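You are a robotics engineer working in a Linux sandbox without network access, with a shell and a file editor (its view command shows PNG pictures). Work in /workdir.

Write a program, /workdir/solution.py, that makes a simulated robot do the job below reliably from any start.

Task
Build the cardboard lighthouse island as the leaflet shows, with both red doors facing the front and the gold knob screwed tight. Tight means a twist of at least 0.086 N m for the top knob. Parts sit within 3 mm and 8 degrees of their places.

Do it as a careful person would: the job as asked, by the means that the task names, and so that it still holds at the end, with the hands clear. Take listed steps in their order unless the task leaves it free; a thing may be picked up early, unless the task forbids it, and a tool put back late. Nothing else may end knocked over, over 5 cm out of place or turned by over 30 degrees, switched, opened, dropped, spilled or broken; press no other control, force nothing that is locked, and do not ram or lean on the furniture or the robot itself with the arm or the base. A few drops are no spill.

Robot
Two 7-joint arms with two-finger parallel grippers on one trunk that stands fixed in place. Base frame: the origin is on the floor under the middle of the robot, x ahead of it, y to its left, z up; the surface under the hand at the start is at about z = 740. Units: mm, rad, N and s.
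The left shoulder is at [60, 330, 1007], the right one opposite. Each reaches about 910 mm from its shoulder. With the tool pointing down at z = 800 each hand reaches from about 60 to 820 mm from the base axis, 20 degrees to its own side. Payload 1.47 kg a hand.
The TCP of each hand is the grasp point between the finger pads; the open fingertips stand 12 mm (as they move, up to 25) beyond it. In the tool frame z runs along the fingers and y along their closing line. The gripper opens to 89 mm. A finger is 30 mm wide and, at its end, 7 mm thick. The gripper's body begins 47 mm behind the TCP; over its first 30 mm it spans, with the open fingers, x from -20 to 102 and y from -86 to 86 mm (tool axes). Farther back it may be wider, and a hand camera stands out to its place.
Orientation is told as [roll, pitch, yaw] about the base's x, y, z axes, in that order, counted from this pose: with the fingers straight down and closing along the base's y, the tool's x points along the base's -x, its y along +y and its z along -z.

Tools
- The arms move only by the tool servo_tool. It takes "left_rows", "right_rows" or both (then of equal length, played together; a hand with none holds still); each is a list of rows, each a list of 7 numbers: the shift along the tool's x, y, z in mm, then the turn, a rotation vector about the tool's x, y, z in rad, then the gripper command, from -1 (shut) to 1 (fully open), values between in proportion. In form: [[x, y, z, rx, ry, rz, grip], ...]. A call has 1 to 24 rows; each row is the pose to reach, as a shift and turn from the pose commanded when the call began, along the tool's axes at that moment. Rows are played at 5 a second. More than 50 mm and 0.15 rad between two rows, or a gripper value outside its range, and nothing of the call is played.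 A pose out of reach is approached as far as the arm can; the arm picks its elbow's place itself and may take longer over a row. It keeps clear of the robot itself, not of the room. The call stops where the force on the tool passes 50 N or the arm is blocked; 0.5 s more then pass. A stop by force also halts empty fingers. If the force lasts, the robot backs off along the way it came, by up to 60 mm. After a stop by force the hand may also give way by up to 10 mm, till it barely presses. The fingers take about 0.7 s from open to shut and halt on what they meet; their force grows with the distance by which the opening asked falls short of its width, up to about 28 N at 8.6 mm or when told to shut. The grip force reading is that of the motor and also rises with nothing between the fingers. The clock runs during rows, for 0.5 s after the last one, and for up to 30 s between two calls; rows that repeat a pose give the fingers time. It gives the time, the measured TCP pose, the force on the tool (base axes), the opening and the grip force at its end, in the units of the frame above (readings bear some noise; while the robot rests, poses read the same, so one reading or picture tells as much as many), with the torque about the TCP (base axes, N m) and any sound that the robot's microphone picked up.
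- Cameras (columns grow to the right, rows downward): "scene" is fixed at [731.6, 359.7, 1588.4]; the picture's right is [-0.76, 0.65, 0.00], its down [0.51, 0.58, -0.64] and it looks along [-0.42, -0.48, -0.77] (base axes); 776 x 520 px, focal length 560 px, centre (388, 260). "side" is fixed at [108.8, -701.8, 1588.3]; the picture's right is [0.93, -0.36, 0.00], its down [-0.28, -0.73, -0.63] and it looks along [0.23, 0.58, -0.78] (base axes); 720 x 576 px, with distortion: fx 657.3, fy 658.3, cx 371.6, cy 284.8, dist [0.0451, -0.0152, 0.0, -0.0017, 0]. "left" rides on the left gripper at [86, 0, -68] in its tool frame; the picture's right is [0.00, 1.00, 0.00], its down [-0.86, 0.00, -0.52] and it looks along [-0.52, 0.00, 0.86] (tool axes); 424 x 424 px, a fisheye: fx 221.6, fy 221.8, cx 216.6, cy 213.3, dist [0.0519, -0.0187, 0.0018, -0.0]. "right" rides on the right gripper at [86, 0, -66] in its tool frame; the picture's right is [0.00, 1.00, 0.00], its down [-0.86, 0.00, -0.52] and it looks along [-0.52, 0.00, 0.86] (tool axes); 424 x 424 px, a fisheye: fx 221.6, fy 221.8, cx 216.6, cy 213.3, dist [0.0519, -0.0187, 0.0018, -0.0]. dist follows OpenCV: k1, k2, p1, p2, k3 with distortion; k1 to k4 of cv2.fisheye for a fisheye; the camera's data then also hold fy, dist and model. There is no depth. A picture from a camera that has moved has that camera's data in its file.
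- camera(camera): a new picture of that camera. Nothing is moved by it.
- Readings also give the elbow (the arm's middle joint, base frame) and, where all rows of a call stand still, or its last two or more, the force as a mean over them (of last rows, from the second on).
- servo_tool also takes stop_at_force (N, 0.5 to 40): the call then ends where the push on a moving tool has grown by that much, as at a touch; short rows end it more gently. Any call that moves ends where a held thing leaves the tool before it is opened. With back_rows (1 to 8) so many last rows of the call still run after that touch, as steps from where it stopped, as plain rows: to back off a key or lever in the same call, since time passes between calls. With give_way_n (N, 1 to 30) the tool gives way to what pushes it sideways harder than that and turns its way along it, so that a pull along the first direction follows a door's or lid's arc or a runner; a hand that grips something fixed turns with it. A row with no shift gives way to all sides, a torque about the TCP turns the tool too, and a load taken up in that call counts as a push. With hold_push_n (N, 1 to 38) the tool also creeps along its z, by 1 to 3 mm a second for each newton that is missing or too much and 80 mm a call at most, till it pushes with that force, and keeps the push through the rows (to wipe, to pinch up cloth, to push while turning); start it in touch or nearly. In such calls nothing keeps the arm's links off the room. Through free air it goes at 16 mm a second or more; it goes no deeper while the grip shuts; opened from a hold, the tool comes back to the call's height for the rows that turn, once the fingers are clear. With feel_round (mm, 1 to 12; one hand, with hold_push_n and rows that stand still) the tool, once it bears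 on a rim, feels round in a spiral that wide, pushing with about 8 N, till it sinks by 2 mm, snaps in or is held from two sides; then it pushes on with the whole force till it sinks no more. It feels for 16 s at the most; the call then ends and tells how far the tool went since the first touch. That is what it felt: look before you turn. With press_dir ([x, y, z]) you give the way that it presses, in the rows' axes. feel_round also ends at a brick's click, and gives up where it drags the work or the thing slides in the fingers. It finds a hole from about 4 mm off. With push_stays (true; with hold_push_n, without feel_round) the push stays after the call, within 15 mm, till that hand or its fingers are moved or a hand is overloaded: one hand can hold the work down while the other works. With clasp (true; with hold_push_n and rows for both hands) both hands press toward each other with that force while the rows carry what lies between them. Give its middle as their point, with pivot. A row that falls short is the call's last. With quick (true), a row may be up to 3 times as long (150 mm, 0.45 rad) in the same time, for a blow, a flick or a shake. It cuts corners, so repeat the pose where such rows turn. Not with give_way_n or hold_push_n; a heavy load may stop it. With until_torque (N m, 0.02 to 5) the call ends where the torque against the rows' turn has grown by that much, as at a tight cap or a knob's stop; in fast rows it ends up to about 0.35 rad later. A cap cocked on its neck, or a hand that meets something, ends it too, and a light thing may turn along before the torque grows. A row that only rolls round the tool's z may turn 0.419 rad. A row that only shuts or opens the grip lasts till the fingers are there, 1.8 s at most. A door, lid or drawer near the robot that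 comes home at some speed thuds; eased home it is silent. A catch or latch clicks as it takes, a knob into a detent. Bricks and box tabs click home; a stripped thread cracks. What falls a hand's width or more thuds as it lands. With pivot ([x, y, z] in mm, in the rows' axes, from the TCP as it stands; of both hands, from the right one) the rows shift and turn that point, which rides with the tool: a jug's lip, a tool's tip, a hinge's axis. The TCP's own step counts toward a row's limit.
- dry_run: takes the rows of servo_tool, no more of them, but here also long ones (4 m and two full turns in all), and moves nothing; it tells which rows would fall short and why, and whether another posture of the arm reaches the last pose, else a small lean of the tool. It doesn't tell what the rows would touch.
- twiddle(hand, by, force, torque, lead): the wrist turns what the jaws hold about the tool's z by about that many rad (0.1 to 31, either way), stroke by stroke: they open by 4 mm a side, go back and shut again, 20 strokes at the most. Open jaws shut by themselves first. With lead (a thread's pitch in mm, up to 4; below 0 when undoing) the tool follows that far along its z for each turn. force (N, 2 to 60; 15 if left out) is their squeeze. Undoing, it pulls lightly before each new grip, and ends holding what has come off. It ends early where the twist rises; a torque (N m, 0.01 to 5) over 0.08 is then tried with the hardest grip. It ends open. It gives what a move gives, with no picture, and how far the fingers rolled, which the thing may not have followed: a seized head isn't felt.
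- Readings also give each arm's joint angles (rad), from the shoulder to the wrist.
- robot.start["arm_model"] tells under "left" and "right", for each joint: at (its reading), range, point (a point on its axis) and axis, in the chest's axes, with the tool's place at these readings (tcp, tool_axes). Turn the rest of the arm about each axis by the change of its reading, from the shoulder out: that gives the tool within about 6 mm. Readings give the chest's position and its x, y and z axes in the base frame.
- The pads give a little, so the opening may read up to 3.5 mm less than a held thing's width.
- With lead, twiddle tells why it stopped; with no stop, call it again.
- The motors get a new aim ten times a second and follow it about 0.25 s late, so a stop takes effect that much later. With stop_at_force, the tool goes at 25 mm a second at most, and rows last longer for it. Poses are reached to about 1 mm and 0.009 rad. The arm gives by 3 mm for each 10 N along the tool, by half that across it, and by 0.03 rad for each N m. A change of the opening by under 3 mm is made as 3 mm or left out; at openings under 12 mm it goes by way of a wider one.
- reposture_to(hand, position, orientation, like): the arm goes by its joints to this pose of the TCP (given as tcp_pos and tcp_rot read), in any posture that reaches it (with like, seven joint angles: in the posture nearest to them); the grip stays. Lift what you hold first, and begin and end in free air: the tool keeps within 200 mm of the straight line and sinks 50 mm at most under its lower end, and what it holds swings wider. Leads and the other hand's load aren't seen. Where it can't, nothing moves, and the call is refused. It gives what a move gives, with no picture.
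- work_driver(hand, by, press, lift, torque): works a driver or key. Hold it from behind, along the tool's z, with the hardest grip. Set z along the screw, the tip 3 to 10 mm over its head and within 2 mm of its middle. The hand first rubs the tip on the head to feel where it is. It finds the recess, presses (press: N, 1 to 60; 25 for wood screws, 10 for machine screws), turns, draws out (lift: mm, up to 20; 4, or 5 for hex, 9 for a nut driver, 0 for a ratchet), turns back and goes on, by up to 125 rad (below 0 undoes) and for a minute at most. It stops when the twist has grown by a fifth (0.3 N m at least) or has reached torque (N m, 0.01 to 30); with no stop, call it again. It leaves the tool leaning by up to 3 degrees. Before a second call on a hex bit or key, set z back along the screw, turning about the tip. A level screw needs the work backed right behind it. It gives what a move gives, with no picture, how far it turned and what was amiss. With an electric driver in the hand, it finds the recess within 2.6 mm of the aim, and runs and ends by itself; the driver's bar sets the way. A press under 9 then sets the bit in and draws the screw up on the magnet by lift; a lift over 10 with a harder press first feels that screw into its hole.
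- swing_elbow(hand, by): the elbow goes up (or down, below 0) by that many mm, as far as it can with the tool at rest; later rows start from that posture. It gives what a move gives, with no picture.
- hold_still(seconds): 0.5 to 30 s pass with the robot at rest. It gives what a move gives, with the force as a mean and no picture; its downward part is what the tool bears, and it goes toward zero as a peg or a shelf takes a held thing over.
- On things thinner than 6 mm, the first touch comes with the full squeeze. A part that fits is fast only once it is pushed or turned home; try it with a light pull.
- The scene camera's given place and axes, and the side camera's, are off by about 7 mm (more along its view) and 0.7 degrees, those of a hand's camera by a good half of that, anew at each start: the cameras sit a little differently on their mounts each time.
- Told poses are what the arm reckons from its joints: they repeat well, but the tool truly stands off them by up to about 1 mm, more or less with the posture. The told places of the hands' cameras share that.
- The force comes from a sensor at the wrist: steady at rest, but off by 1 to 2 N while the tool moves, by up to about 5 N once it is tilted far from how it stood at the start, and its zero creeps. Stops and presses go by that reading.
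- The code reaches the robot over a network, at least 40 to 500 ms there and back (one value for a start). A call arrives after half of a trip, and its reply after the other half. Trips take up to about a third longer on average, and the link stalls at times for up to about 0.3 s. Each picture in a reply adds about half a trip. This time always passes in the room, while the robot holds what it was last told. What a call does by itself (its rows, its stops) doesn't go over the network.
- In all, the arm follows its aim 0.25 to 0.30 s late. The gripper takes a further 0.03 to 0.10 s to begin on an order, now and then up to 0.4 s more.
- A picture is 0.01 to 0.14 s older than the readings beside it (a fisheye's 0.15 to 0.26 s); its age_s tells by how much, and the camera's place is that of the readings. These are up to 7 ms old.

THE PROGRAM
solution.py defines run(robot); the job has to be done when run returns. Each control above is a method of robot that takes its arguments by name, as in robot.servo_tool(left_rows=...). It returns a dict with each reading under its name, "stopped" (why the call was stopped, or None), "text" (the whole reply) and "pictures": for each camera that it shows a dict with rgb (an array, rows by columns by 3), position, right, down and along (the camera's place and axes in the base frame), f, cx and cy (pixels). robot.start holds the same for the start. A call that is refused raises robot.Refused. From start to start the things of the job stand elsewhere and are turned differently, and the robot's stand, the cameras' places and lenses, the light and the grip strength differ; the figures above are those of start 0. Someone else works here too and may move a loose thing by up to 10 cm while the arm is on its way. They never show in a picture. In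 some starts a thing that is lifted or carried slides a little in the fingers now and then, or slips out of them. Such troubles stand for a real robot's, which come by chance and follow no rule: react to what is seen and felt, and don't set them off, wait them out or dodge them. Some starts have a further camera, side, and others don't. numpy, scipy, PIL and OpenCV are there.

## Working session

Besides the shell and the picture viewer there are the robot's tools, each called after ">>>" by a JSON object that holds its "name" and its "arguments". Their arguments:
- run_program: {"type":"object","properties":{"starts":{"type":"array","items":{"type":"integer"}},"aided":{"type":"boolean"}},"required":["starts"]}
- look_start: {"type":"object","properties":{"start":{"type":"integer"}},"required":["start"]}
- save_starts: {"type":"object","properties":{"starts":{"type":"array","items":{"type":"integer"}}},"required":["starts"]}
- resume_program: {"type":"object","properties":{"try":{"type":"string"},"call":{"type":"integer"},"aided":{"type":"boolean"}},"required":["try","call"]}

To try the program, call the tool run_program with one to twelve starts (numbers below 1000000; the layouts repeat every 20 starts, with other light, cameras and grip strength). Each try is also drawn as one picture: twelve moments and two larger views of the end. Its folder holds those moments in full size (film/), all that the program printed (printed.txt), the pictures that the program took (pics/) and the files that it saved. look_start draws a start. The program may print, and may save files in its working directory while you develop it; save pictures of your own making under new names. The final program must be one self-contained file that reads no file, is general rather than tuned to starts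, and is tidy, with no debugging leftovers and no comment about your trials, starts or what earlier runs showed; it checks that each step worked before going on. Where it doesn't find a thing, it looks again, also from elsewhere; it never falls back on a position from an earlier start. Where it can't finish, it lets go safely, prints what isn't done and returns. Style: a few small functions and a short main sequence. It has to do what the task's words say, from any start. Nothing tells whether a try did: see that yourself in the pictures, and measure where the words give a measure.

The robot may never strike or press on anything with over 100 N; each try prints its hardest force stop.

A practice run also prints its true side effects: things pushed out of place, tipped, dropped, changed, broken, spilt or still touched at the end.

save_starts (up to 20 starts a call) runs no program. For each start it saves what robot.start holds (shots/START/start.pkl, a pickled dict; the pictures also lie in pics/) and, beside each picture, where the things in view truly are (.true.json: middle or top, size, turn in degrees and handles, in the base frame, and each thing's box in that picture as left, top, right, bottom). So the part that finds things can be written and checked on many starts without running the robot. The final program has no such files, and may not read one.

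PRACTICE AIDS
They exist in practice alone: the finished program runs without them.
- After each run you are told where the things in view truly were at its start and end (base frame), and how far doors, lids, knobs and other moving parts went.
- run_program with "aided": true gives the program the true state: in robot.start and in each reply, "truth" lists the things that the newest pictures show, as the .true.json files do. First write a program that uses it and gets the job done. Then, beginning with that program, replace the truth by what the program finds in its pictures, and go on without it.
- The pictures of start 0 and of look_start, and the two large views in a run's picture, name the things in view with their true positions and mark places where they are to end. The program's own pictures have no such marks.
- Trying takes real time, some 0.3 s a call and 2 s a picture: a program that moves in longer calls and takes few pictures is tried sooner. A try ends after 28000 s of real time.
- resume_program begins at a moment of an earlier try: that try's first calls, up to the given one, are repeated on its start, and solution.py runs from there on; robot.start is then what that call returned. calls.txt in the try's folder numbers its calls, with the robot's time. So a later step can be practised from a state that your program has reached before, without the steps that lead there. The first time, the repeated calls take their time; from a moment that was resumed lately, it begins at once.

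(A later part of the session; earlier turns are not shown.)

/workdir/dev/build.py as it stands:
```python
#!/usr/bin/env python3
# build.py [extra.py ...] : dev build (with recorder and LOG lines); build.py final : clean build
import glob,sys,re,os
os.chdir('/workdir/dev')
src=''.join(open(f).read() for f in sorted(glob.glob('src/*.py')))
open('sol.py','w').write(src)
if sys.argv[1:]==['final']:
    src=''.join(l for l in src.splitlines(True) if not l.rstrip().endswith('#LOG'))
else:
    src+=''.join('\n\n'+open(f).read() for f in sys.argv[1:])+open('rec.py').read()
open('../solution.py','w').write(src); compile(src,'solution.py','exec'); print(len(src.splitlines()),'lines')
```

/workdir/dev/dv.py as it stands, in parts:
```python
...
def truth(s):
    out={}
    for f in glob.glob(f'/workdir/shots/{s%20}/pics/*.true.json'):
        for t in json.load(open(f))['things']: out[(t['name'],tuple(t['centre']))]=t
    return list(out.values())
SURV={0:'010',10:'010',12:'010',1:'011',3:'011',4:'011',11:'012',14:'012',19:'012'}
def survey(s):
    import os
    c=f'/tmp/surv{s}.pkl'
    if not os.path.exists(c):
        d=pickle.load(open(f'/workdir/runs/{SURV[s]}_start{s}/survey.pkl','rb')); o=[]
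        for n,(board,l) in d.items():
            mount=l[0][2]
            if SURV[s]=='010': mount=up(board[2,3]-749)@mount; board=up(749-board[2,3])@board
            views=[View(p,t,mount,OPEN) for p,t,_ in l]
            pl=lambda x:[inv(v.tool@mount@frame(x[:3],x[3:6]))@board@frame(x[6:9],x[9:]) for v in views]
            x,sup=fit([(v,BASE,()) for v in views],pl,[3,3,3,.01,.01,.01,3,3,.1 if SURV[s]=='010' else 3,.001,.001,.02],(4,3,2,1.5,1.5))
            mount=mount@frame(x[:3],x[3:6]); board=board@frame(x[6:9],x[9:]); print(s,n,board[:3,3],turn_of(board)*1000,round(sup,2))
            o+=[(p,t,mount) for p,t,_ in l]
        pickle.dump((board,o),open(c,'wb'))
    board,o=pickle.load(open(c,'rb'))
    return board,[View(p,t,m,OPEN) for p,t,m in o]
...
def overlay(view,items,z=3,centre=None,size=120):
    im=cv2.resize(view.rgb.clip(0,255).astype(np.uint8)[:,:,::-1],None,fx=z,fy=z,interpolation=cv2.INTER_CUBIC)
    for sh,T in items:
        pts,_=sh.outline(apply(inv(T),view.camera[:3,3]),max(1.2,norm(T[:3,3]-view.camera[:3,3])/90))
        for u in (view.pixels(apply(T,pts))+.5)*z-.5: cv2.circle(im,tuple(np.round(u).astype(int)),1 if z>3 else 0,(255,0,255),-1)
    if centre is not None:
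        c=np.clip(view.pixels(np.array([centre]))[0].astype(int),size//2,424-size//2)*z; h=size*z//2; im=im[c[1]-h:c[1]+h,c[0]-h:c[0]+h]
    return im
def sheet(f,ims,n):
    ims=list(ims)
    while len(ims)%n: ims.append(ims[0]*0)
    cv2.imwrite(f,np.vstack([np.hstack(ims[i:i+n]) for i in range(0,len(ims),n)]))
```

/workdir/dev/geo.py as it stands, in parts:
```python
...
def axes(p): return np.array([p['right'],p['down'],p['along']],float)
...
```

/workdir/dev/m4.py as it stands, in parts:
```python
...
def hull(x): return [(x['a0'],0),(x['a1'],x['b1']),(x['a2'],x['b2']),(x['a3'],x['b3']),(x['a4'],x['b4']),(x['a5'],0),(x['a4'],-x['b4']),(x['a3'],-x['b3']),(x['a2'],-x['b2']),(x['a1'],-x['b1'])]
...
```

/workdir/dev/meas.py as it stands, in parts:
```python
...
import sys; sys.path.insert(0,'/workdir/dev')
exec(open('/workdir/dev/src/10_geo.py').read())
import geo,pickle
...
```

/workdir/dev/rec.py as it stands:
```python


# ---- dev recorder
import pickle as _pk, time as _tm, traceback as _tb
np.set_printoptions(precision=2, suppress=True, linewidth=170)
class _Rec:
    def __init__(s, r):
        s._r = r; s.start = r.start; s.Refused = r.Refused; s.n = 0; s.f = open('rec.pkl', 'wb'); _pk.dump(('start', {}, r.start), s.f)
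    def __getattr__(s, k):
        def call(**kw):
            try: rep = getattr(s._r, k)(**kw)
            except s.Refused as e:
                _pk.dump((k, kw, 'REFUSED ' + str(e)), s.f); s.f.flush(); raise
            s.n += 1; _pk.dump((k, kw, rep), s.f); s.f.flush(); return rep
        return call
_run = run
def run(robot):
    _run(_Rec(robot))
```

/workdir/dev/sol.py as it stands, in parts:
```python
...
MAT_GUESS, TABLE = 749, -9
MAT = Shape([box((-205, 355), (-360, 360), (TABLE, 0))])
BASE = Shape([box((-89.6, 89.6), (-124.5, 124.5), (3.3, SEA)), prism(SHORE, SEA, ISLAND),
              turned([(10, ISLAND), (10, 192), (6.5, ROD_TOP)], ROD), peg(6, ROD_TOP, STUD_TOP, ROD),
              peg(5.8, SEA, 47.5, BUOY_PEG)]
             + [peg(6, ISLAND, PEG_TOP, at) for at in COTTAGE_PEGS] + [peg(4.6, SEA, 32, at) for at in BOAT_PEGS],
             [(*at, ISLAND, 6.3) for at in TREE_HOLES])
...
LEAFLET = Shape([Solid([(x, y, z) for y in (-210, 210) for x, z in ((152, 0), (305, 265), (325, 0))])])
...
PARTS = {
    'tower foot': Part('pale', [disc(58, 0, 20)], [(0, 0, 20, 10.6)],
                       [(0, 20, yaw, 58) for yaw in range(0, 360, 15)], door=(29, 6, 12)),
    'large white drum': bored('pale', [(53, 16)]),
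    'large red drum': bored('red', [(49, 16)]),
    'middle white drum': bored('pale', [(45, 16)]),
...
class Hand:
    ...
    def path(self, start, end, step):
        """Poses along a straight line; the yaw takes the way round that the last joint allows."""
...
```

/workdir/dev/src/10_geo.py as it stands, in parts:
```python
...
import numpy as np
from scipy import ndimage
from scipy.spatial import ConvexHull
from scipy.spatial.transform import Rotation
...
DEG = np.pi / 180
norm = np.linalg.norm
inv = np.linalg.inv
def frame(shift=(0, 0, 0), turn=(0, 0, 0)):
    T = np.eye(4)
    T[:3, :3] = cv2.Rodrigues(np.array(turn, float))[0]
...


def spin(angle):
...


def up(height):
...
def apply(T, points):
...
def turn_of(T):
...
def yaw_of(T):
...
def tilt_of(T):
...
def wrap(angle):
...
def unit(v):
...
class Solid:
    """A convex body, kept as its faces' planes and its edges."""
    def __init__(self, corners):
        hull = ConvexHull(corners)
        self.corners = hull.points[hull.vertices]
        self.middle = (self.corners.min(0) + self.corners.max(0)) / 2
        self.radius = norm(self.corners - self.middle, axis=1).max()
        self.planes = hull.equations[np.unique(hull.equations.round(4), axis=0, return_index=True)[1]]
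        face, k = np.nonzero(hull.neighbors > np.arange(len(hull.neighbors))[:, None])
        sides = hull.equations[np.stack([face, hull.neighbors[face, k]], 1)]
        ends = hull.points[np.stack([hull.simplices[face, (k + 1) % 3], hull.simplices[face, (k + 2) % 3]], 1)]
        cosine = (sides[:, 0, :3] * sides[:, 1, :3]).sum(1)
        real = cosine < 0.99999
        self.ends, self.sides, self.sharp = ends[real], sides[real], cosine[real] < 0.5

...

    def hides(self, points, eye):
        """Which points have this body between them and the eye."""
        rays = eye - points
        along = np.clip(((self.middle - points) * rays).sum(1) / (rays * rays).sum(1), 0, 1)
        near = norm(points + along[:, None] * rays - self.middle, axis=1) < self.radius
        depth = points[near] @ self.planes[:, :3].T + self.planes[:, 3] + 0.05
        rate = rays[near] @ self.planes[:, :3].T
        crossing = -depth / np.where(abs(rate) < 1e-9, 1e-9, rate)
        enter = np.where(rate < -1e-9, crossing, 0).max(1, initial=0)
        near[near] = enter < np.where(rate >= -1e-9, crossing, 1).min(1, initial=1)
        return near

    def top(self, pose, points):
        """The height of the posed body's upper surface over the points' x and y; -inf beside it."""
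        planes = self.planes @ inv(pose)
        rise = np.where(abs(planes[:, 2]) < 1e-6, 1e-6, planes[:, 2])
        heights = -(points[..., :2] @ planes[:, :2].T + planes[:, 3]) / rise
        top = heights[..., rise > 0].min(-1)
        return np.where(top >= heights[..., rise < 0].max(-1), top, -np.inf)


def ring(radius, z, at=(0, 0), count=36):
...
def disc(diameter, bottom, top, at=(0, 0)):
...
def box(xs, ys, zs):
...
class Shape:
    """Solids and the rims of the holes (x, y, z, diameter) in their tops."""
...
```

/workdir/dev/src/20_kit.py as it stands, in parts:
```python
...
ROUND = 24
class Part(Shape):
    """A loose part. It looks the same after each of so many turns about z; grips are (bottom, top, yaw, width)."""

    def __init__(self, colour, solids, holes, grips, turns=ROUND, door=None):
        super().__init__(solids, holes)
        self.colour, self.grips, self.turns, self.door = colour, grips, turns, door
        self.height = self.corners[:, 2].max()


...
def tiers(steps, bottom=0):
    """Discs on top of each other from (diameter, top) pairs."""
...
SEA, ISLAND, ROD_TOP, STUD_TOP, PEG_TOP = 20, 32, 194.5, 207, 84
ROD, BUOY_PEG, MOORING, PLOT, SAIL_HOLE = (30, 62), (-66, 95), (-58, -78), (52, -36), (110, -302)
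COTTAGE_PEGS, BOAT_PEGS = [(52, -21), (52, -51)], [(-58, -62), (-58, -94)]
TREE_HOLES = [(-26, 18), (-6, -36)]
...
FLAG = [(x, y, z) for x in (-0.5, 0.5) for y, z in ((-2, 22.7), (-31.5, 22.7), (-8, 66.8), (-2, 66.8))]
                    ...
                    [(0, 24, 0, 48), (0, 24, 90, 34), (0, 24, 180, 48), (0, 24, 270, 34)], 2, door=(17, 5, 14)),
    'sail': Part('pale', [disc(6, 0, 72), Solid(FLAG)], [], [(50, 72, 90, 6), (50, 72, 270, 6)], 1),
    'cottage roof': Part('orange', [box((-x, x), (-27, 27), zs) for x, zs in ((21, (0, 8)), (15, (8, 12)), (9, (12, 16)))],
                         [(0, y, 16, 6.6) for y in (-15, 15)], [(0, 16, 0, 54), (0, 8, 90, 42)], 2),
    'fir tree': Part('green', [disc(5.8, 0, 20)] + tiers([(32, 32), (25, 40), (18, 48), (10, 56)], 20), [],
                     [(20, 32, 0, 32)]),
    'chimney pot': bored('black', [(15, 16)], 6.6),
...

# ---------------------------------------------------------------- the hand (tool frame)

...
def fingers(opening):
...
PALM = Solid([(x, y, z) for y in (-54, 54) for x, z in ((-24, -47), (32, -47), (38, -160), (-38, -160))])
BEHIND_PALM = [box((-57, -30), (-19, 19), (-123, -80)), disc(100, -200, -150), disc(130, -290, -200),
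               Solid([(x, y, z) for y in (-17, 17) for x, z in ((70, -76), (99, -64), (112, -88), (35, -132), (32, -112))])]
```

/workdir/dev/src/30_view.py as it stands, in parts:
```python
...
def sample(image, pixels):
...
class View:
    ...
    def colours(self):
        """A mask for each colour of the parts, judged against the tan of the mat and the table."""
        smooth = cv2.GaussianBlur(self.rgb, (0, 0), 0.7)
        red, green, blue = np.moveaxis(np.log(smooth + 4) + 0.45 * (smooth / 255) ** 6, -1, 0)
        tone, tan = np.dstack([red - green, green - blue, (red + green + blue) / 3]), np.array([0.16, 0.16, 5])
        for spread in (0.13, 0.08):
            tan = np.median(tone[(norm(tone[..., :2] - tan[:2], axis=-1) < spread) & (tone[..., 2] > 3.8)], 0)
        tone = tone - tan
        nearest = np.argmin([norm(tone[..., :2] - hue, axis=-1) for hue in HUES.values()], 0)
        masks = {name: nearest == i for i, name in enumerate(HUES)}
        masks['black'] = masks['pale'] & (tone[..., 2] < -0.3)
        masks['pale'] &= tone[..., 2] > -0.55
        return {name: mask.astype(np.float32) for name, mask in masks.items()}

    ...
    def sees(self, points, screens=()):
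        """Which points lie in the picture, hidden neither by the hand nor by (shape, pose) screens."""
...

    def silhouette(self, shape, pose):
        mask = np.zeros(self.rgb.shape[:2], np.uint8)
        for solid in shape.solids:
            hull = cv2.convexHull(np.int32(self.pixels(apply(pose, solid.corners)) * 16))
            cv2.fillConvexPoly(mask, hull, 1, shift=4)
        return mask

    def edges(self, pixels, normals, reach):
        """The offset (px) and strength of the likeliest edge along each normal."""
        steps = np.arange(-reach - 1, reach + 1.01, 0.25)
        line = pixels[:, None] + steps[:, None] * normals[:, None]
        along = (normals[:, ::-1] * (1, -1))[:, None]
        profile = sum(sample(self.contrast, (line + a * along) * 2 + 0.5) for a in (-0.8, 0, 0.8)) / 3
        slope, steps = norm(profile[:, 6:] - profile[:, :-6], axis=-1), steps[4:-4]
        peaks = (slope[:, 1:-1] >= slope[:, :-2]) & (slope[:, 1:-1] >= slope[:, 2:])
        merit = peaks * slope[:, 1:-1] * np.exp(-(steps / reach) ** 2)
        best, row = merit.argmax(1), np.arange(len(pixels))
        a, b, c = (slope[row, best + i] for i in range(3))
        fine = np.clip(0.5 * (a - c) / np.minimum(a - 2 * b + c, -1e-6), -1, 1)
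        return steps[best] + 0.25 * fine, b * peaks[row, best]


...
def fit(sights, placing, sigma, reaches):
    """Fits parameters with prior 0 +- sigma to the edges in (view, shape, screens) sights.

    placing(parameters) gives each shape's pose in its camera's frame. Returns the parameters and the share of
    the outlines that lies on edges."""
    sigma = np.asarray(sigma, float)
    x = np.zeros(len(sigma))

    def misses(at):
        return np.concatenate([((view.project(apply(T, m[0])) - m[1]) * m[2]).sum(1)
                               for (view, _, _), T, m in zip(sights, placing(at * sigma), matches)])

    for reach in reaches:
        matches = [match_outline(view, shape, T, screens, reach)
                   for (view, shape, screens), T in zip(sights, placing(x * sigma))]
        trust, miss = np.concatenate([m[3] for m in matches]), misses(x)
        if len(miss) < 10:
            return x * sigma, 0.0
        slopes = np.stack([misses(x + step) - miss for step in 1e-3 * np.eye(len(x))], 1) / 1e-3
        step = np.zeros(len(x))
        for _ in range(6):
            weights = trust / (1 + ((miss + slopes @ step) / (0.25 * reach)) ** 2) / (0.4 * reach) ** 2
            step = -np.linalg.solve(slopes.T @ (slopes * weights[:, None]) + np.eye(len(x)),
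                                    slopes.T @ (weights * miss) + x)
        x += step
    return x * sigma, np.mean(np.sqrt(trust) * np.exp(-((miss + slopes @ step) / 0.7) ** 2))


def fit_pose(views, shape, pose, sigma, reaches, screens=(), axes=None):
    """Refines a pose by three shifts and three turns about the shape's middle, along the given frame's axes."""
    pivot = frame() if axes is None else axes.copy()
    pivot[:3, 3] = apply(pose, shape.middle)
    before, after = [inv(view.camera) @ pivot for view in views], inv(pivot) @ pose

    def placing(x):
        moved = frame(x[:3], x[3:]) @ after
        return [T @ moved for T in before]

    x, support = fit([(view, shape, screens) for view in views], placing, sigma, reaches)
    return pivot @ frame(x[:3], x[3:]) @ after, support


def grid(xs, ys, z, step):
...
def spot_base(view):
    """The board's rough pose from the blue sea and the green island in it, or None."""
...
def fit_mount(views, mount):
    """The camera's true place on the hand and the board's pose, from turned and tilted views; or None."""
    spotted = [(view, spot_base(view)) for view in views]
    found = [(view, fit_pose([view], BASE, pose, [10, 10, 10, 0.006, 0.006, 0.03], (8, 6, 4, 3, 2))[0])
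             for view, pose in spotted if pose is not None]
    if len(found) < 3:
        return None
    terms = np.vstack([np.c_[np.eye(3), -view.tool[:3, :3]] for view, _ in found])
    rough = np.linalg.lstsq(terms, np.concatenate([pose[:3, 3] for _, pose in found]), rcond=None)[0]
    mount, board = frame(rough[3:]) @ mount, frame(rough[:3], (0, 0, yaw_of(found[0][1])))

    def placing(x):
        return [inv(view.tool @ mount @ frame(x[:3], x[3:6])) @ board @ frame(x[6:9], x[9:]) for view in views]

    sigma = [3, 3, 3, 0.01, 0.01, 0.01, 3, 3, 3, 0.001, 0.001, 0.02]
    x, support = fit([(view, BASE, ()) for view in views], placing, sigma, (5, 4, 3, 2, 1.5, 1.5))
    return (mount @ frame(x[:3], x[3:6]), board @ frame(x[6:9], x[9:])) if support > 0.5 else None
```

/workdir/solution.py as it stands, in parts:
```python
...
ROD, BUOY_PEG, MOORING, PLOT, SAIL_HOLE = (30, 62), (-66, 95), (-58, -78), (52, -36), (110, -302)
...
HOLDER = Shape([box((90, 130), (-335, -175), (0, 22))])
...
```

```bash
cd /workdir/dev; python3 - <<'E'
s=open('/workdir/dev/src/30_view.py').read()
s=s.replace("            return x * sigma, 0.0\n","            return x * sigma, np.zeros(1)\n")
s=s.replace("return x * sigma, np.mean(np.sqrt(trust) * np.exp(-((miss + slopes @ step) / 0.7) ** 2))","return x * sigma, np.sqrt(trust) * np.exp(-((miss + slopes @ step) / 0.7) ** 2)")
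s=s.replace("Returns the parameters and the share of\n    the outlines that lies on edges.","Returns the parameters and, for each\n    outline point, how well it lies on an edge (0 to 1).")
s=s.replace("if support > 0.5 else None","if support.mean() > 0.5 else None")
open('/workdir/dev/src/30_view.py','w').write(s)
s=open('/workdir/dev/dv.py').read().replace('round(sup,2)','round(sup.mean(),2)'); open('/workdir/dev/dv.py','w').write(s)
E
cat > src/40_find.py <<'E'


# ---------------------------------------------------------------- finding parts

GOOD_MATCH = 0.3


class Thing:
    """A part at a pose, with how well the pictures match it (0 to 1) and how much of them it explains."""

    def __init__(self, name, pose, match=1.0, evidence=0.0):
        self.name, self.part, self.pose, self.match, self.evidence = name, PARTS[name], pose, match, evidence

    @property
    def middle(self):
        return apply(self.pose, self.part.middle)


def best_views(views, points, screens, count=4):
    """The nearest views that show most of the points."""
    distances = [norm(view.camera[:3, 3] - points.mean(0)) for view in views]
    clear = [i for i in np.argsort(distances) if views[i].sees(points, screens).mean() > 0.7]
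    return [views[i] for i in clear[:count] if distances[i] < 1.6 * distances[clear[0]]]


def colour_match(view, part, pose):
    """The share of a part's silhouette that has its colour, less that of a band round it."""
    inside, mask = view.silhouette(part, pose), view.colours[part.colour]
    band = cv2.dilate(inside, np.ones((7, 7))) > cv2.dilate(inside, np.ones((3, 3)))
    return mask[inside > 0].mean() - mask[band].mean() if inside.any() and band.any() else 0


def refit(thing, views, screens, sigma, reaches):
    pose, support = fit_pose(views, thing.part, thing.pose, sigma, reaches, screens)
    colour = np.sqrt(max(np.mean([colour_match(view, thing.part, pose) for view in views]), 0))
    return Thing(thing.name, pose, colour * support.mean(), colour * (support - 0.33).sum())


def spots(views, screens, plane, colours):
    """Colour and middle of each patch on a level grid that most views agree on."""
    points, step = plane.reshape(-1, 3), norm(plane[0, 0] - plane[0, 1])
    weights = np.array([view.sees(points, screens) / norm(points - view.camera[:3, 3], axis=1) ** 4 for view in views])
    weights = (weights / (weights.sum(0) + 1e-13)).reshape(len(views), *plane.shape[:2])
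    pixels = [view.pixels(plane) for view in views]
    for colour in colours:
        share = sum(w * sample(view.colours[colour], at) for view, w, at in zip(views, weights, pixels))
        depth = ndimage.gaussian_filter(ndimage.distance_transform_edt(ndimage.binary_fill_holes(share > 0.45)), 1)
        peaks = (depth == ndimage.maximum_filter(depth, 30 // step)) & (depth * step > 3) & (depth * step < 36)
        for peak in map(tuple, np.argwhere(peaks)):
            core = (norm(plane - plane[peak], axis=-1) < 25) & (depth > 0.7 * depth[peak])
            if peaks[peak]:
                peaks[core] = False
                yield colour, plane[core].mean(0)


def floor_under(points):
    """The height of the table, mat, sea or island under points in the board's frame."""
    return np.max([solid.top(frame(), points) for solid in MAT.solids + BASE.solids[:2]], 0).clip(TABLE)


def resting(name, board, spot, turn):
    """A part that is turned so and rests at a spot."""
    part, pose = PARTS[name], turn.copy()
    pose[:2, 3] = (apply(inv(board), spot) - apply(turn, part.middle))[:2]
    corners = apply(pose, np.vstack([part.corners, (part.corners + np.roll(part.corners, 9, 0)) / 2]))
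    return Thing(name, board @ up(np.max(floor_under(corners) - corners[:, 2])) @ pose)


def guesses(name, board, spot):
    """The ways in which a part may stand or lie at a spot, each with the doubt in its height and tilt."""
    part, at = PARTS[name], apply(inv(board), spot)
    yaws = np.arange(6) * np.pi / 6 if part.turns == 2 else [0]
    for yaw in yaws:
        level = resting(name, board, spot, spin(yaw))
        level.pose[2, 3] = apply(board, (0, 0, floor_under(at)))[2]
        yield level, (4, 0.03) if name == 'fir tree' else (0.5, 0.005)
        if abs(at[1]) > 354 and floor_under(at * (1, 0.92, 1)) == 0:
            for lean in (14 * DEG, 26 * DEG):
                yield resting(name, board, spot, frame(turn=(-np.sign(at[1]) * lean, 0, 0)) @ spin(yaw)), (1.5, 0.08)
    for tilt in (65, 114) if name == 'fir tree' else (90,):
        for yaw in np.arange(12) * np.pi / 6:
            yield resting(name, board, spot, spin(yaw) @ frame(turn=(0, tilt * DEG, 0))), (2, 0.15)


def identify(views, screens, board, spot, names):
    """For each of the names that may be at a spot, its best fit."""
    views = best_views(views, ring(15, spot[2], spot, 8), screens)
    for name in names if views else ():
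        scored = [(np.mean([colour_match(view, thing.part, thing.pose) for view in views[:3]]), thing, doubt)
                  for thing, doubt in guesses(name, board, spot)]
        scored.sort(key=lambda guess: -guess[0])
        standing = [guess for guess in scored if tilt_of(guess[1].pose) < 0.6]
        lying = [guess for guess in scored[:3] if guess not in standing and guess[0] > standing[0][0] - 0.05]
        fits = [refit(thing, views, screens, [5, 5, height, tilt, tilt, 0.3], (5, 4, 3, 2, 1.5))
                for colour, thing, (height, tilt) in standing[:3] + lying if colour > 0.25]
        if fits:
            yield max(fits, key=lambda thing: thing.evidence)
E
python3 build.py >/dev/null; cat > t_det.py <<'E'
import sys; sys.path.insert(0,'/workdir/dev')
from dv import *
for s in map(int,sys.argv[1:]):
    board,views=survey(s); T=truth(s); t0=time.time()
    screens=[(BASE,board),(LEAFLET,board)]
    sp=[]
    for h,cs in ((12,('pale','red','orange','yellow','green','black')),(36,('green',))):
        sp+=list(spots(views,screens,apply(board,grid((-212,270),(-480,460),h,3)),cs))
    t1=time.time(); print('==',s,len(sp),'spots',round(t1-t0,1)); res=[]
    for c,p in sp:
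        l=sorted(identify(views,screens,board,p,[n for n in PARTS if PARTS[n].colour==c and n!='sail']),key=lambda t:-t.evidence)
        if l: res.append(l)
    res.sort(key=lambda t:-t[0].match)
    for l in res:
        th=l[0]
        t=min(T,key=lambda t:norm(t['centre']-th.middle)); e=th.middle-t['centre']
        if th.match<0.2: continue
        if norm(e)<3 and t['name']==th.name and abs(tilt_of(th.pose)/DEG-t['tilt'])<4 and th.match>0.4 and (len(l)<2 or l[1].evidence<0.75*th.evidence): t['ok']=1; continue
        print(f'  {th.name:17} {th.match:.2f}',apply(inv(board),th.middle).round().astype(int),'t',round(tilt_of(th.pose)/DEG),*((t['name'][:12],e.round(),t['tilt']) if norm(e)<30 else ()),*[f'{x.name[:9]}:{x.evidence:.0f}' for x in l[:2]])
        if norm(e)<10 and t['name']==th.name: t['ok']=1
    print('  missed',[t['name'] for t in T if 'ok' not in t],round(time.time()-t1,1))
E
python3 t_det.py 0 10 11 1 | head -70
```

```text
== 0 35 spots 2.7
  boat              0.56 [105 223   8] t 0 boat:117 cottage r:-18
  buoy              0.54 [-146   90   11] t 0 buoy:91 gold knob:6
  fir tree          0.40 [ 113 -194   29] t 4 fir tree [ 3.  2. -5.] 0 fir tree:77
  gold knob         0.32 [-120  -23   14] t 0 gold knob:22 lantern d:3
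  lantern drum      0.22 [ 213 -483    7] t 90 lantern d:3 gold knob:1
  missed [] 6.1
== 10 27 spots 2.5
  boat              0.74 [106 195   9] t 0 boat:191 cottage r:-46
  buoy              0.63 [-145   90   10] t 0 buoy:125 gold knob:14
  fir tree          0.46 [ 174 -277   26] t 5 fir tree [ 2.  0. -2.] 0 fir tree:102
  gold knob         0.46 [-145    0   13] t 0 gold knob:38 buoy:19
  chimney pot       0.35 [125 253   8] t 0 chimney pot [-1.  0. -0.] 0 chimney p:25
  fir tree          0.33 [  57 -185   25] t 1 fir tree [-5.  0.  7.] 64 fir tree:32
  lantern drum      0.20 [ 213 -483    6] t 90 lantern d:7 buoy:6
  missed [] 6.6
== 11 51 spots 3.0
  boat              0.63 [144 273   8] t 0 boat:138 cottage r:-21
  lantern drum      0.58 [ -57 -375    4] t 21 lantern drum [ 0. -1. -3.] 21 lantern d:84 gold knob:9
  buoy              0.55 [-160   88   10] t 0 buoy:94 gold knob:11
  gold knob         0.36 [-148   24   14] t 0 gold knob:25 buoy:18
  fir tree          0.32 [117 -81  14] t 134 fir tree [-2. -1. -2.] 114 fir tree:23
  fir tree          0.24 [110 -79  13] t 130 fir tree [-8.  1. -3.] 114 fir tree:-1
  middle white drum 0.23 [-210 -127   21] t 119 middle wh:18 tower foo:-31
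  cottage           0.22 [-219  262   15] t 111 cottage:10 small whi:1
  middle white drum 0.22 [-214  297   16] t 111 middle wh:4 small whi:-18
  fir tree          0.21 [  64 -411    8] t 67 fir tree [ 2.  6. -1.] 113 fir tree:-21
  missed [] 10.8
== 1 51 spots 2.8
  boat              0.69 [ 91 210   7] t 0 boat:177 cottage r:-20
  buoy              0.54 [-175  -43   11] t 0 buoy:91 gold knob:14
  gold knob         0.41 [-120  -30   14] t 0 gold knob:28 lantern d:9
  fir tree          0.41 [ 179 -250   31] t 2 fir tree [ 0. -0.  4.] 0 fir tree:69
  missed [] 7.9
```

```bash
cd /workdir/dev; cat > /tmp/a.py <<'E'
import sys; sys.path.insert(0,'/workdir/dev')
from dv import *
ims=[]
for s in (10,11,3,12):
    board,views=survey(s); screens=[(BASE,board),(LEAFLET,board)]
    for t in truth(s):
        if t['name']=='fir tree' and t['tilt']>0 and len(ims)<24:
            c=np.array(t['centre']); vs=best_views(views,ring(15,c[2],c,8),screens); print(s,t['centre'],t['tilt'],t['yaw'],t['foot_top_z'],len(vs))
            ims+=[overlay(v,[],4,c,70) for v in (vs*4)[:4]]
sheet('/workdir/v/a.png',[np.hstack(ims[i:i+4]) for i in range(0,len(ims),4)],1)
E
python3 /tmp/a.py
```

```text
10 [477.0, -290.0, 767.0] 64 -59.0 [734.0, 799.0] 4
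11 [584.0, -34.0, 765.0] 114 14.0 [737.0, 793.0] 4
11 [529.0, -371.0, 756.0] 113 -5.0 [728.0, 784.0] 3
3 [481.0, -201.0, 765.0] 114 -29.0 [735.0, 796.0] 4
12 [555.0, -376.0, 765.0] 114 -57.0 [735.0, 796.0] 4
```

View /workdir/v/a.png

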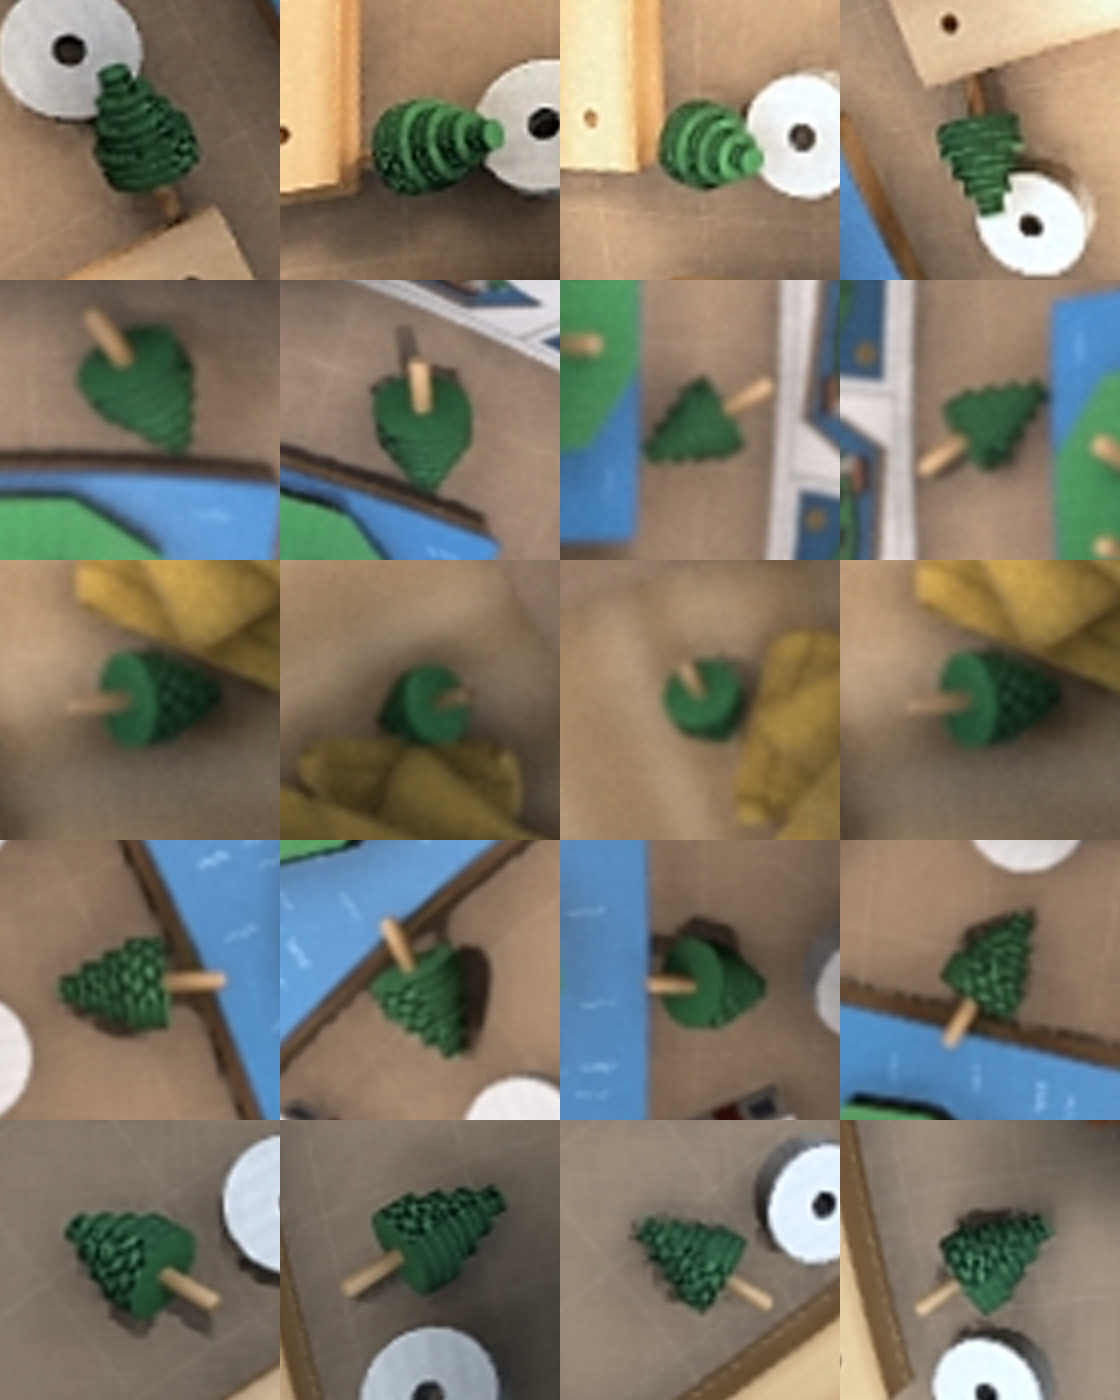

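```bash
cd /workdir/dev; python3 - <<'E'
s=open('src/10_geo.py').read()
s=s.replace("from scipy import ndimage\n","from scipy import ndimage, optimize\n")
open('src/10_geo.py','w').write(s)
s=open('src/20_kit.py').read()
s=s.replace('''turns=ROUND, door=None):
        super().__init__(solids, holes)
        self.colour, self.grips, self.turns, self.door = colour, grips, turns, door
''','''turns=ROUND, door=None, stem=None):
        super().__init__(solids + ([disc(5.9, 0, stem)] if stem else []), holes)
        self.colour, self.grips, self.turns, self.door, self.stem = colour, grips, turns, door, stem
        self.coloured, self.middle = solids, np.mean([s.middle for s in solids[:2]], 0)
''')
s=s.replace("Part('pale', [disc(6, 0, 72), Solid(FLAG)], [], [(50, 72, 90, 6), (50, 72, 270, 6)], 1)","Part('pale', [Solid(FLAG)], [], [(50, 72, 90, 6), (50, 72, 270, 6)], 1, stem=72)")
s=s.replace('''[disc(5.8, 0, 20)] + tiers([(32, 32), (25, 40), (18, 48), (10, 56)], 20), [],
                     [(20, 32, 0, 32)]),''','''tiers([(32, 32), (25, 40), (18, 48), (10, 56)], 20), [], [(20, 32, 0, 32)], stem=20),''')
open('src/20_kit.py','w').write(s)
s=open('src/30_view.py').read()
i,j=s.index('    def silhouette'),s.index('    def edges(')
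s=s[:i]+'''    def colour_match(self, part, pose):
        """The share of a part's silhouette that has its colour, less that of a band round it."""
        corners = [self.pixels(apply(pose, solid.corners)) for solid in part.coloured]
        low = np.maximum(np.vstack(corners).min(0).astype(int) - 5, 0)
        high = np.maximum(np.vstack(corners).max(0).astype(int) + 6, 0)
        mask = self.colours[part.colour][low[1]:high[1], low[0]:high[0]]
        if min(mask.shape) < 8:
            return 0.0
        inside = np.zeros(mask.shape, np.uint8)
        for pixels in corners:
            cv2.fillConvexPoly(inside, cv2.convexHull(np.int32((pixels - low) * 16)), 1, shift=4)
        band = cv2.dilate(inside, np.ones((7, 7))) - inside
        return (mask * inside).sum() / max(inside.sum(), 1) - (mask * band).sum() / max(band.sum(), 1)

'''+s[j:]
open('src/30_view.py','w').write(s)
s=open('src/40_find.py').read()
i,j=s.index('def colour_match'),s.index('def refit')
s=s[:i]+'''def colour_match(views, part, pose):
    return np.mean([view.colour_match(part, pose) for view in views])


def fit_silhouette(thing, views, sigma):
    """Moves a thing till its silhouette covers its colour best."""
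    def moved(x):
        return frame(thing.middle + x[:3] * sigma[:3], x[3:] * sigma[3:]) @ frame(-thing.middle) @ thing.pose

    best = optimize.minimize(lambda x: 0.004 * x @ x - colour_match(views, thing.part, moved(x)), np.zeros(6),
                             method='Nelder-Mead', options={'initial_simplex': np.eye(7, 6) - 0.15, 'maxfev': 160})
    return Thing(thing.name, moved(best.x))


'''+s[j:]
s=s.replace("np.mean([colour_match(view, thing.part, pose) for view in views])","colour_match(views, thing.part, pose)")
s=s.replace("np.mean([colour_match(view, thing.part, thing.pose) for view in views[:3]])","colour_match(views[:3], thing.part, thing.pose)")
s=s.replace('''        fits = [refit(thing, views, screens, [5, 5, height, tilt, tilt, 0.3], (5, 4, 3, 2, 1.5))
                for colour, thing, (height, tilt) in standing[:3] + lying if colour > 0.25]
''','''        fits = []
        for colour, thing, (height, tilt) in standing[:3] + lying:
            sigma = np.array([5, 5, height, tilt, tilt, 0.3])
            if colour > 0.25 and thing.part.stem:
                fits.append(refit(fit_silhouette(thing, views, sigma), views, screens, sigma / 5, (3, 2, 1.5)))
            elif colour > 0.25:
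                fits.append(refit(thing, views, screens, sigma, (5, 4, 3, 2, 1.5)))
''')
s=s.replace("yield level, (4, 0.03) if","yield level, (6, 0.03) if").replace("(0, tilt * DEG, 0))), (2, 0.15)","(0, tilt * DEG, 0))), (3, 0.1)")
open('src/40_find.py','w').write(s)
s=open('t_det.py').read()
s=s.replace("th.middle","apply(th.pose,(0,0,th.part.height/2))").replace("if th.match<0.2: continue","if th.match<0.25 or th.name in('boat','buoy') and th.match>.45: continue")
open('t_det.py','w').write(s)
E
python3 build.py >/dev/null; python3 t_det.py 0 10 11 1 3 > /tmp/o1 & python3 t_det.py 4 12 14 19 >/tmp/o2; wait; cat /tmp/o1 /tmp/o2 | head -70
```

```text
== 0 35 spots 3.8
  lantern drum      0.28 [ 216 -478    8] t 106 lantern d:13 gold knob:3
  missed [] 6.4
== 10 27 spots 2.9
  gold knob         0.46 [-145    0   13] t 0 gold knob:39 buoy:20
  chimney pot       0.35 [125 253   8] t 0 chimney pot [-1.  0. -0.] 0 chimney p:25
  missed [] 8.0
== 11 51 spots 3.6
  lantern drum      0.58 [ -57 -375    4] t 21 lantern drum [ 0. -1. -3.] 21 lantern d:84 gold knob:17
  fir tree          0.49 [  64 -418    7] t 115 fir tree [ 2. -2. -2.] 113 fir tree:65
  fir tree          0.45 [119 -79  17] t 110 fir tree [1. 1. 0.] 114 fir tree:89
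  gold knob         0.37 [-148   24   14] t 0 gold knob:26 buoy:16
  missed [] 10.4
== 1 51 spots 3.9
  gold knob         0.42 [-120  -30   14] t 0 gold knob:28 lantern d:9
  missed [] 8.0
== 3 42 spots 3.1
  gold knob         0.40 [-134   11   13] t 0 gold knob:25 buoy:8
  missed [] 8.5
== 4 52 spots 4.1
  gold knob         0.40 [-145   -1   14] t 0 gold knob:29 buoy:12
  missed [] 10.6
== 12 35 spots 2.9
  gold knob         0.49 [-156   11   14] t 0 gold knob:41 buoy:15
  missed [] 7.6
== 14 59 spots 3.4
  gold knob         0.38 [-142  -41   14] t 0 gold knob:25 buoy:12
  missed [] 6.9
== 19 59 spots 3.7
  gold knob         0.50 [-123   26   14] t 0 gold knob:40 buoy:24
  missed [] 8.3
```

```bash
cd /workdir/dev; python3 - <<'E'
s=open('src/10_geo.py').read()
s=s.replace('''        self.corners = hull.points[hull.vertices]
''','''        self.corners, self.triangles = hull.points[hull.vertices], hull.points[hull.simplices]
''')
s=s.replace('''    def top(self, pose, points):
        """The height of the posed body's upper surface over the points' x and y; -inf beside it."""
        planes = self.planes @ inv(pose)
''','''    def depth(self, points):
        """How deep the points lie inside; below zero outside."""
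        return -(points @ self.planes[:, :3].T + self.planes[:, 3]).max(1)

    def surface(self, spacing):
        count = int(2 * self.radius / spacing) + 1
        mix = np.array([(i, j, count - i - j) for i in range(count + 1) for j in range(count + 1 - i)]) / count
        points = (mix @ self.triangles).reshape(-1, 3)
        return np.vstack([self.corners, points[np.unique((points / spacing).round(), axis=0, return_index=True)[1]]])

    def top(self, pose, points, wider=0):
        """The height of the posed body's upper surface over the points' x and y; -inf beside it."""
        planes = self.planes @ inv(pose)
        planes[:, 3] -= wider * norm(planes[:, :2], axis=1)
''')
s=s.replace('''    def hides(self, points, eye):
        return np.any(''','''    def joined(self, other, pose):
        """This shape with another that stands upright in it."""
        holes = [(*apply(pose, hole[:3]), hole[3]) for hole in other.holes]
        return Shape(self.solids + [Solid(apply(pose, s.corners)) for s in other.solids], [*self.holes, *holes])

    def hides(self, points, eye):
        return np.any(''')
open('src/10_geo.py','w').write(s)

s=open('src/20_kit.py').read()
s=s.replace('''# ---------------------------------------------------------------- the hand''','''

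def leaflet_steps():
    """In the leaflet's order: each part's name, its place, and the height at which it meets its peg or hole."""
    steps, z = [], ISLAND
    for name in list(PARTS)[:11]:
        steps.append((name, (*ROD, z), STUD_TOP))
        z += PARTS[name].height
    steps += [('buoy', (*BUOY_PEG, SEA), 47.5), ('boat', (*MOORING, SEA), 32), ('cottage', (*PLOT, ISLAND), PEG_TOP),
              ('sail', (*MOORING, SEA), SEA + 16), ('cottage roof', (*PLOT, ISLAND + 24), PEG_TOP)]
    steps += [('fir tree', (*at, SEA), ISLAND) for at in TREE_HOLES]
    return steps + [('chimney pot', (*at, ISLAND + 40), PEG_TOP) for at in COTTAGE_PEGS]


# ---------------------------------------------------------------- the hand''').replace("}\n\n\n\ndef leaflet","}\n\n\ndef leaflet")
s=s[:s.index('BEHIND_PALM')]+'''BEHIND_PALM = [box((-57, -30), (-19, 19), (-123, -80)), disc(100, -290, -150),
               Solid([(x, y, z) for y in (-17, 17) for x, z in ((70, -76), (99, -64), (112, -88), (35, -132), (32, -112))])]
BODY_POINTS = np.vstack([solid.surface(9) for solid in [PALM] + BEHIND_PALM])


@functools.lru_cache(None)
def hand_points(*openings):
    """Points all over the hand with its fingers at each of the openings."""
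    return np.vstack([BODY_POINTS] + [solid.surface(6) for opening in openings for solid in fingers(opening)])
'''
open('src/20_kit.py','w').write(s)

s=open('src/30_view.py').read()
s=s.replace('''            tan = np.median(tone[(norm(tone[..., :2] - tan[:2], axis=-1) < spread) & (tone[..., 2] > 3.8)], 0)
''','''            near = tone[(norm(tone[..., :2] - tan[:2], axis=-1) < spread) & (tone[..., 2] > 3.8)]
            tan = np.median(near, 0) if len(near) > 3000 else tan
''')
s=s.replace('''def fit_pose(views, shape, pose, sigma, reaches, screens=(), axes=None):
    """Refines a pose by three shifts and three turns about the shape's middle, along the given frame's axes."""
    pivot = frame() if axes is None else axes.copy()
    pivot[:3, 3] = apply(pose, shape.middle)
''','''def fit_pose(views, shape, pose, sigma, reaches, screens=(), pivot=None):
    """Refines a pose by shifts along and turns about the axes of a pivot frame, by default at the shape's middle."""
    pivot = frame(apply(pose, shape.middle)) if pivot is None else pivot
''')
s=s.replace('''    mount, board = frame(rough[3:]) @ mount, frame(rough[:3], (0, 0, yaw_of(found[0][1])))
''','''    mount, board = frame(rough[3:]) @ mount, frame(rough[:3], (0, 0, yaw_of(found[0][1])))
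    for view in views:
        view.camera = view.tool @ mount
''')
s=s.replace("spotted = [(view, spot_base(view)) for view in views]","spotted = [(view, spot_base(view)) for view in views[:4]]")
open('src/30_view.py','w').write(s)

s=open('src/40_find.py').read()
s=s.replace('''def refit(thing, views, screens, sigma, reaches):
    pose, support = fit_pose(views, thing.part, thing.pose, sigma, reaches, screens)''','''def refit(thing, views, screens, sigma, reaches, axes=np.eye(4)):
    pivot = frame(thing.middle, turn_of(axes))
    pose, support = fit_pose(views, thing.part, thing.pose, sigma, reaches, screens, pivot)''')
s+='''

def door_turn(thing, views, screens):
    """The turn about a thing's z that brings its -x side to the red door, or None if no view shows the door."""
    depth, half_width, height = thing.part.door
    round_wall = thing.part.turns == ROUND
    turns = np.arange(0, 360, 2 if round_wall else 180) * DEG
    patch = grid((-half_width, half_width + 1), (3, height - 1), -depth, 2).reshape(-1, 3)[:, (2, 0, 1)]
    points = np.array([apply(thing.pose @ spin(turn), patch) for turn in turns])
    outward = unit(points.mean(1) - apply(thing.pose, (0, 0, patch[:, 2].mean())))
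    red, weight = np.zeros(len(turns)), np.zeros(len(turns))
    for view in views:
        rays = view.camera[:3, 3] - points.mean(1)
        facing = (unit(rays) * outward).sum(1) * view.sees(points.mean(1), screens)
        if facing.max() > 0.25 and view.colour_match(thing.part, thing.pose) > 0.3:
            share = (facing > 0.25) * facing / norm(rays, axis=1) ** 4
            tint = np.log(sample(view.rgb, view.pixels(points)) + 4).mean(1) @ (1, -1, 0)
            red, weight = red + share * tint, weight + share
    red = np.where(weight > 0, red / (weight + 1e-20), 0)
    if red.max() < 0.35:
        return None
    near = (abs(wrap(turns - turns[red.argmax()])) < 0.5) * (red - 0.6 * red.max()).clip(0)
    return np.angle(near @ np.exp(1j * turns))
'''
open('src/40_find.py','w').write(s)
E
python3 build.py >/dev/null; cat > /tmp/a.py <<'E'
import sys; sys.path.insert(0,'/workdir/dev')
from dv import *
ims=[]
print(len(BODY_POINTS),len(hand_points(40,50)))
for s in SURV:
    board,views=survey(s); screens=[(BASE,board),(LEAFLET,board)]
    for t in truth(s):
        if t['name'] in('tower foot','cottage'):
            th=Thing(t['name'],frame(np.array(t['centre'])-(0,0,t['size'][2]/2),(0,0,(t['yaw']+90)*DEG)))
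            th=refit(th,best_views(views,apply(th.pose,th.part.corners),screens),screens,[2,2,.5,.005,.005,.05 if t['name']=='cottage' else 1e-5],(3,2,1.5))
            d=door_turn(th,views,screens); print(s,t['name'],None if d is None else round(d/DEG,1),end='; ')
            v=max(views,key=lambda v:(lambda r,p:-unit(r)@th.pose[:3,0]/norm(r)**2*v.sees(p[None],screens)[0])(v.camera[:3,3]-th.middle,th.middle))
            ims.append(overlay(v,[],4,th.middle,70))
sheet('/workdir/v/a.png',ims,6)
E
python3 /tmp/a.py
```

```text
1957 3589
0 tower foot 0.3; 0 cottage None; 10 tower foot -1.1; 10 cottage None; 12 tower foot -1.5; 12 cottage 0.0; 1 tower foot -3.2; 1 cottage 0.0; 3 tower foot 0.2; 3 cottage 0.0; 4 tower foot -0.7; 4 cottage 0.0; 11 tower foot None; 11 cottage 0.0; 14 tower foot -2.2; 14 cottage 0.0; 19 tower foot -0.1; 19 cottage 0.0; 
```

View /workdir/v/a.png

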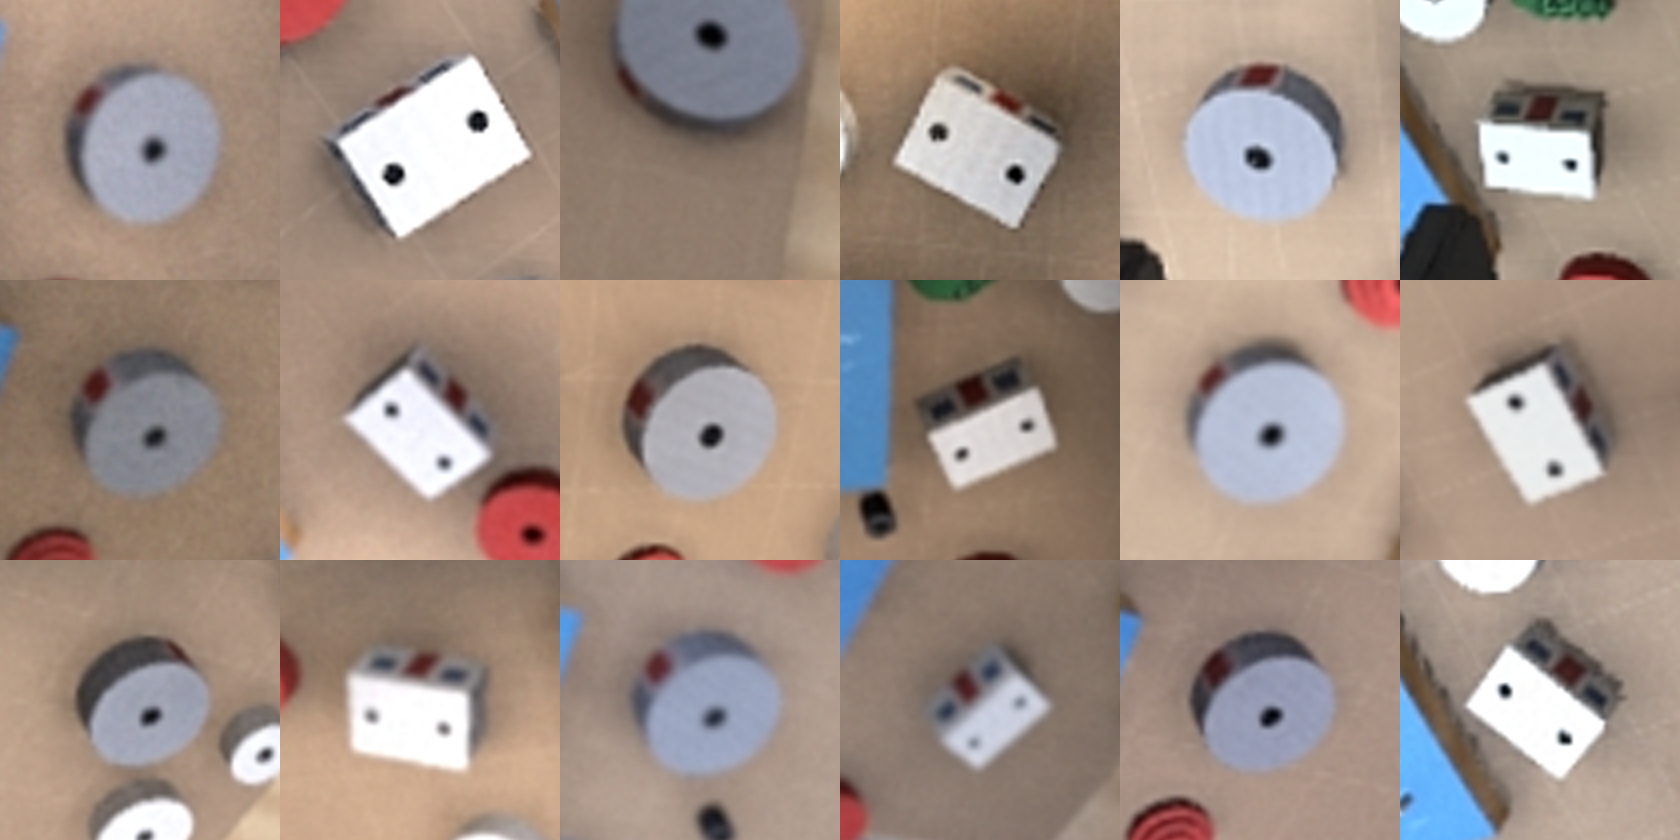

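```bash
cd /workdir/dev; grep -n "feel_round" -B3 -A3 ../runs/007_start0/solution.py | head -40; python3 - <<'E'
import sys; sys.path.insert(0,'/workdir/dev')
from dv import *
for s in (0,1,11,14,19):
    board,views=survey(s); screens=[(BASE,board),(LEAFLET,board)]
    th=Thing('sail',board@frame((*SAIL_HOLE,6))); vs=best_views(views,apply(th.pose,th.part.corners),screens)
    th=refit(th,vs,screens,[4,4,4,.03,.03,.3],(5,4,3,2,1.5)); T=inv(board)@th.pose
    H,sup=fit_pose(vs,HOLDER,board,[2,2,.5,.001,.001,.01],(3,2,1.5),screens)
    print(s,len(vs),T[:3,3],turn_of(T)/DEG,round(th.match,2),(inv(board)@H)[:3,3],sup.mean())
    if s==1: sheet('/workdir/v/a.png',[overlay(v,[(th.part,th.pose)],5,th.middle,90) for v in vs],4)
E
```

```text
37-        r.go([rod[0]+off,rod[1],956+(z-749)+2],step=10,say='near')
38-        r.go([rod[0]+off,rod[1],956-38],step=4,stop_at_force=6,say='thread')
39-        if r.last['stopped']:
40:            r.go(hold=3,hold_push_n=8,feel_round=4,say='feel'); print(r.last['text'][:400])
41-            r.go([r.p[0],r.p[1],956-38],step=4,stop_at_force=6,say='thread')
42-        r.go(w=d+8,hold=4,say='open'); r.go([*rod,1020],say='up')
43-    print(r.last['text'])
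0 3 [ 110.54 -300.36    6.83] [ 1.81 -0.97 -3.88] 0.5 [0.3  0.44 0.67] 0.718968953709247
1 4 [ 110.15 -300.69    6.72] [ 2.04 -0.45 -1.08] 0.38 [0.73 0.29 0.64] 0.6937490155609324
11 3 [ 109.27 -301.33    6.74] [ 1.54  0.81 -2.32] 0.3 [ 0.34 -0.96  0.98] 0.6937699968423781
14 3 [ 108.58 -301.26    6.83] [ 1.31  0.7  -2.66] 0.45 [ 0.23  0.01 -0.09] 0.762687508870356
19 4 [ 109.23 -300.39    5.68] [ 1.98  0.76 -1.92] 0.39 [ 0.1  -0.08  0.1 ] 0.7920954365913143
```

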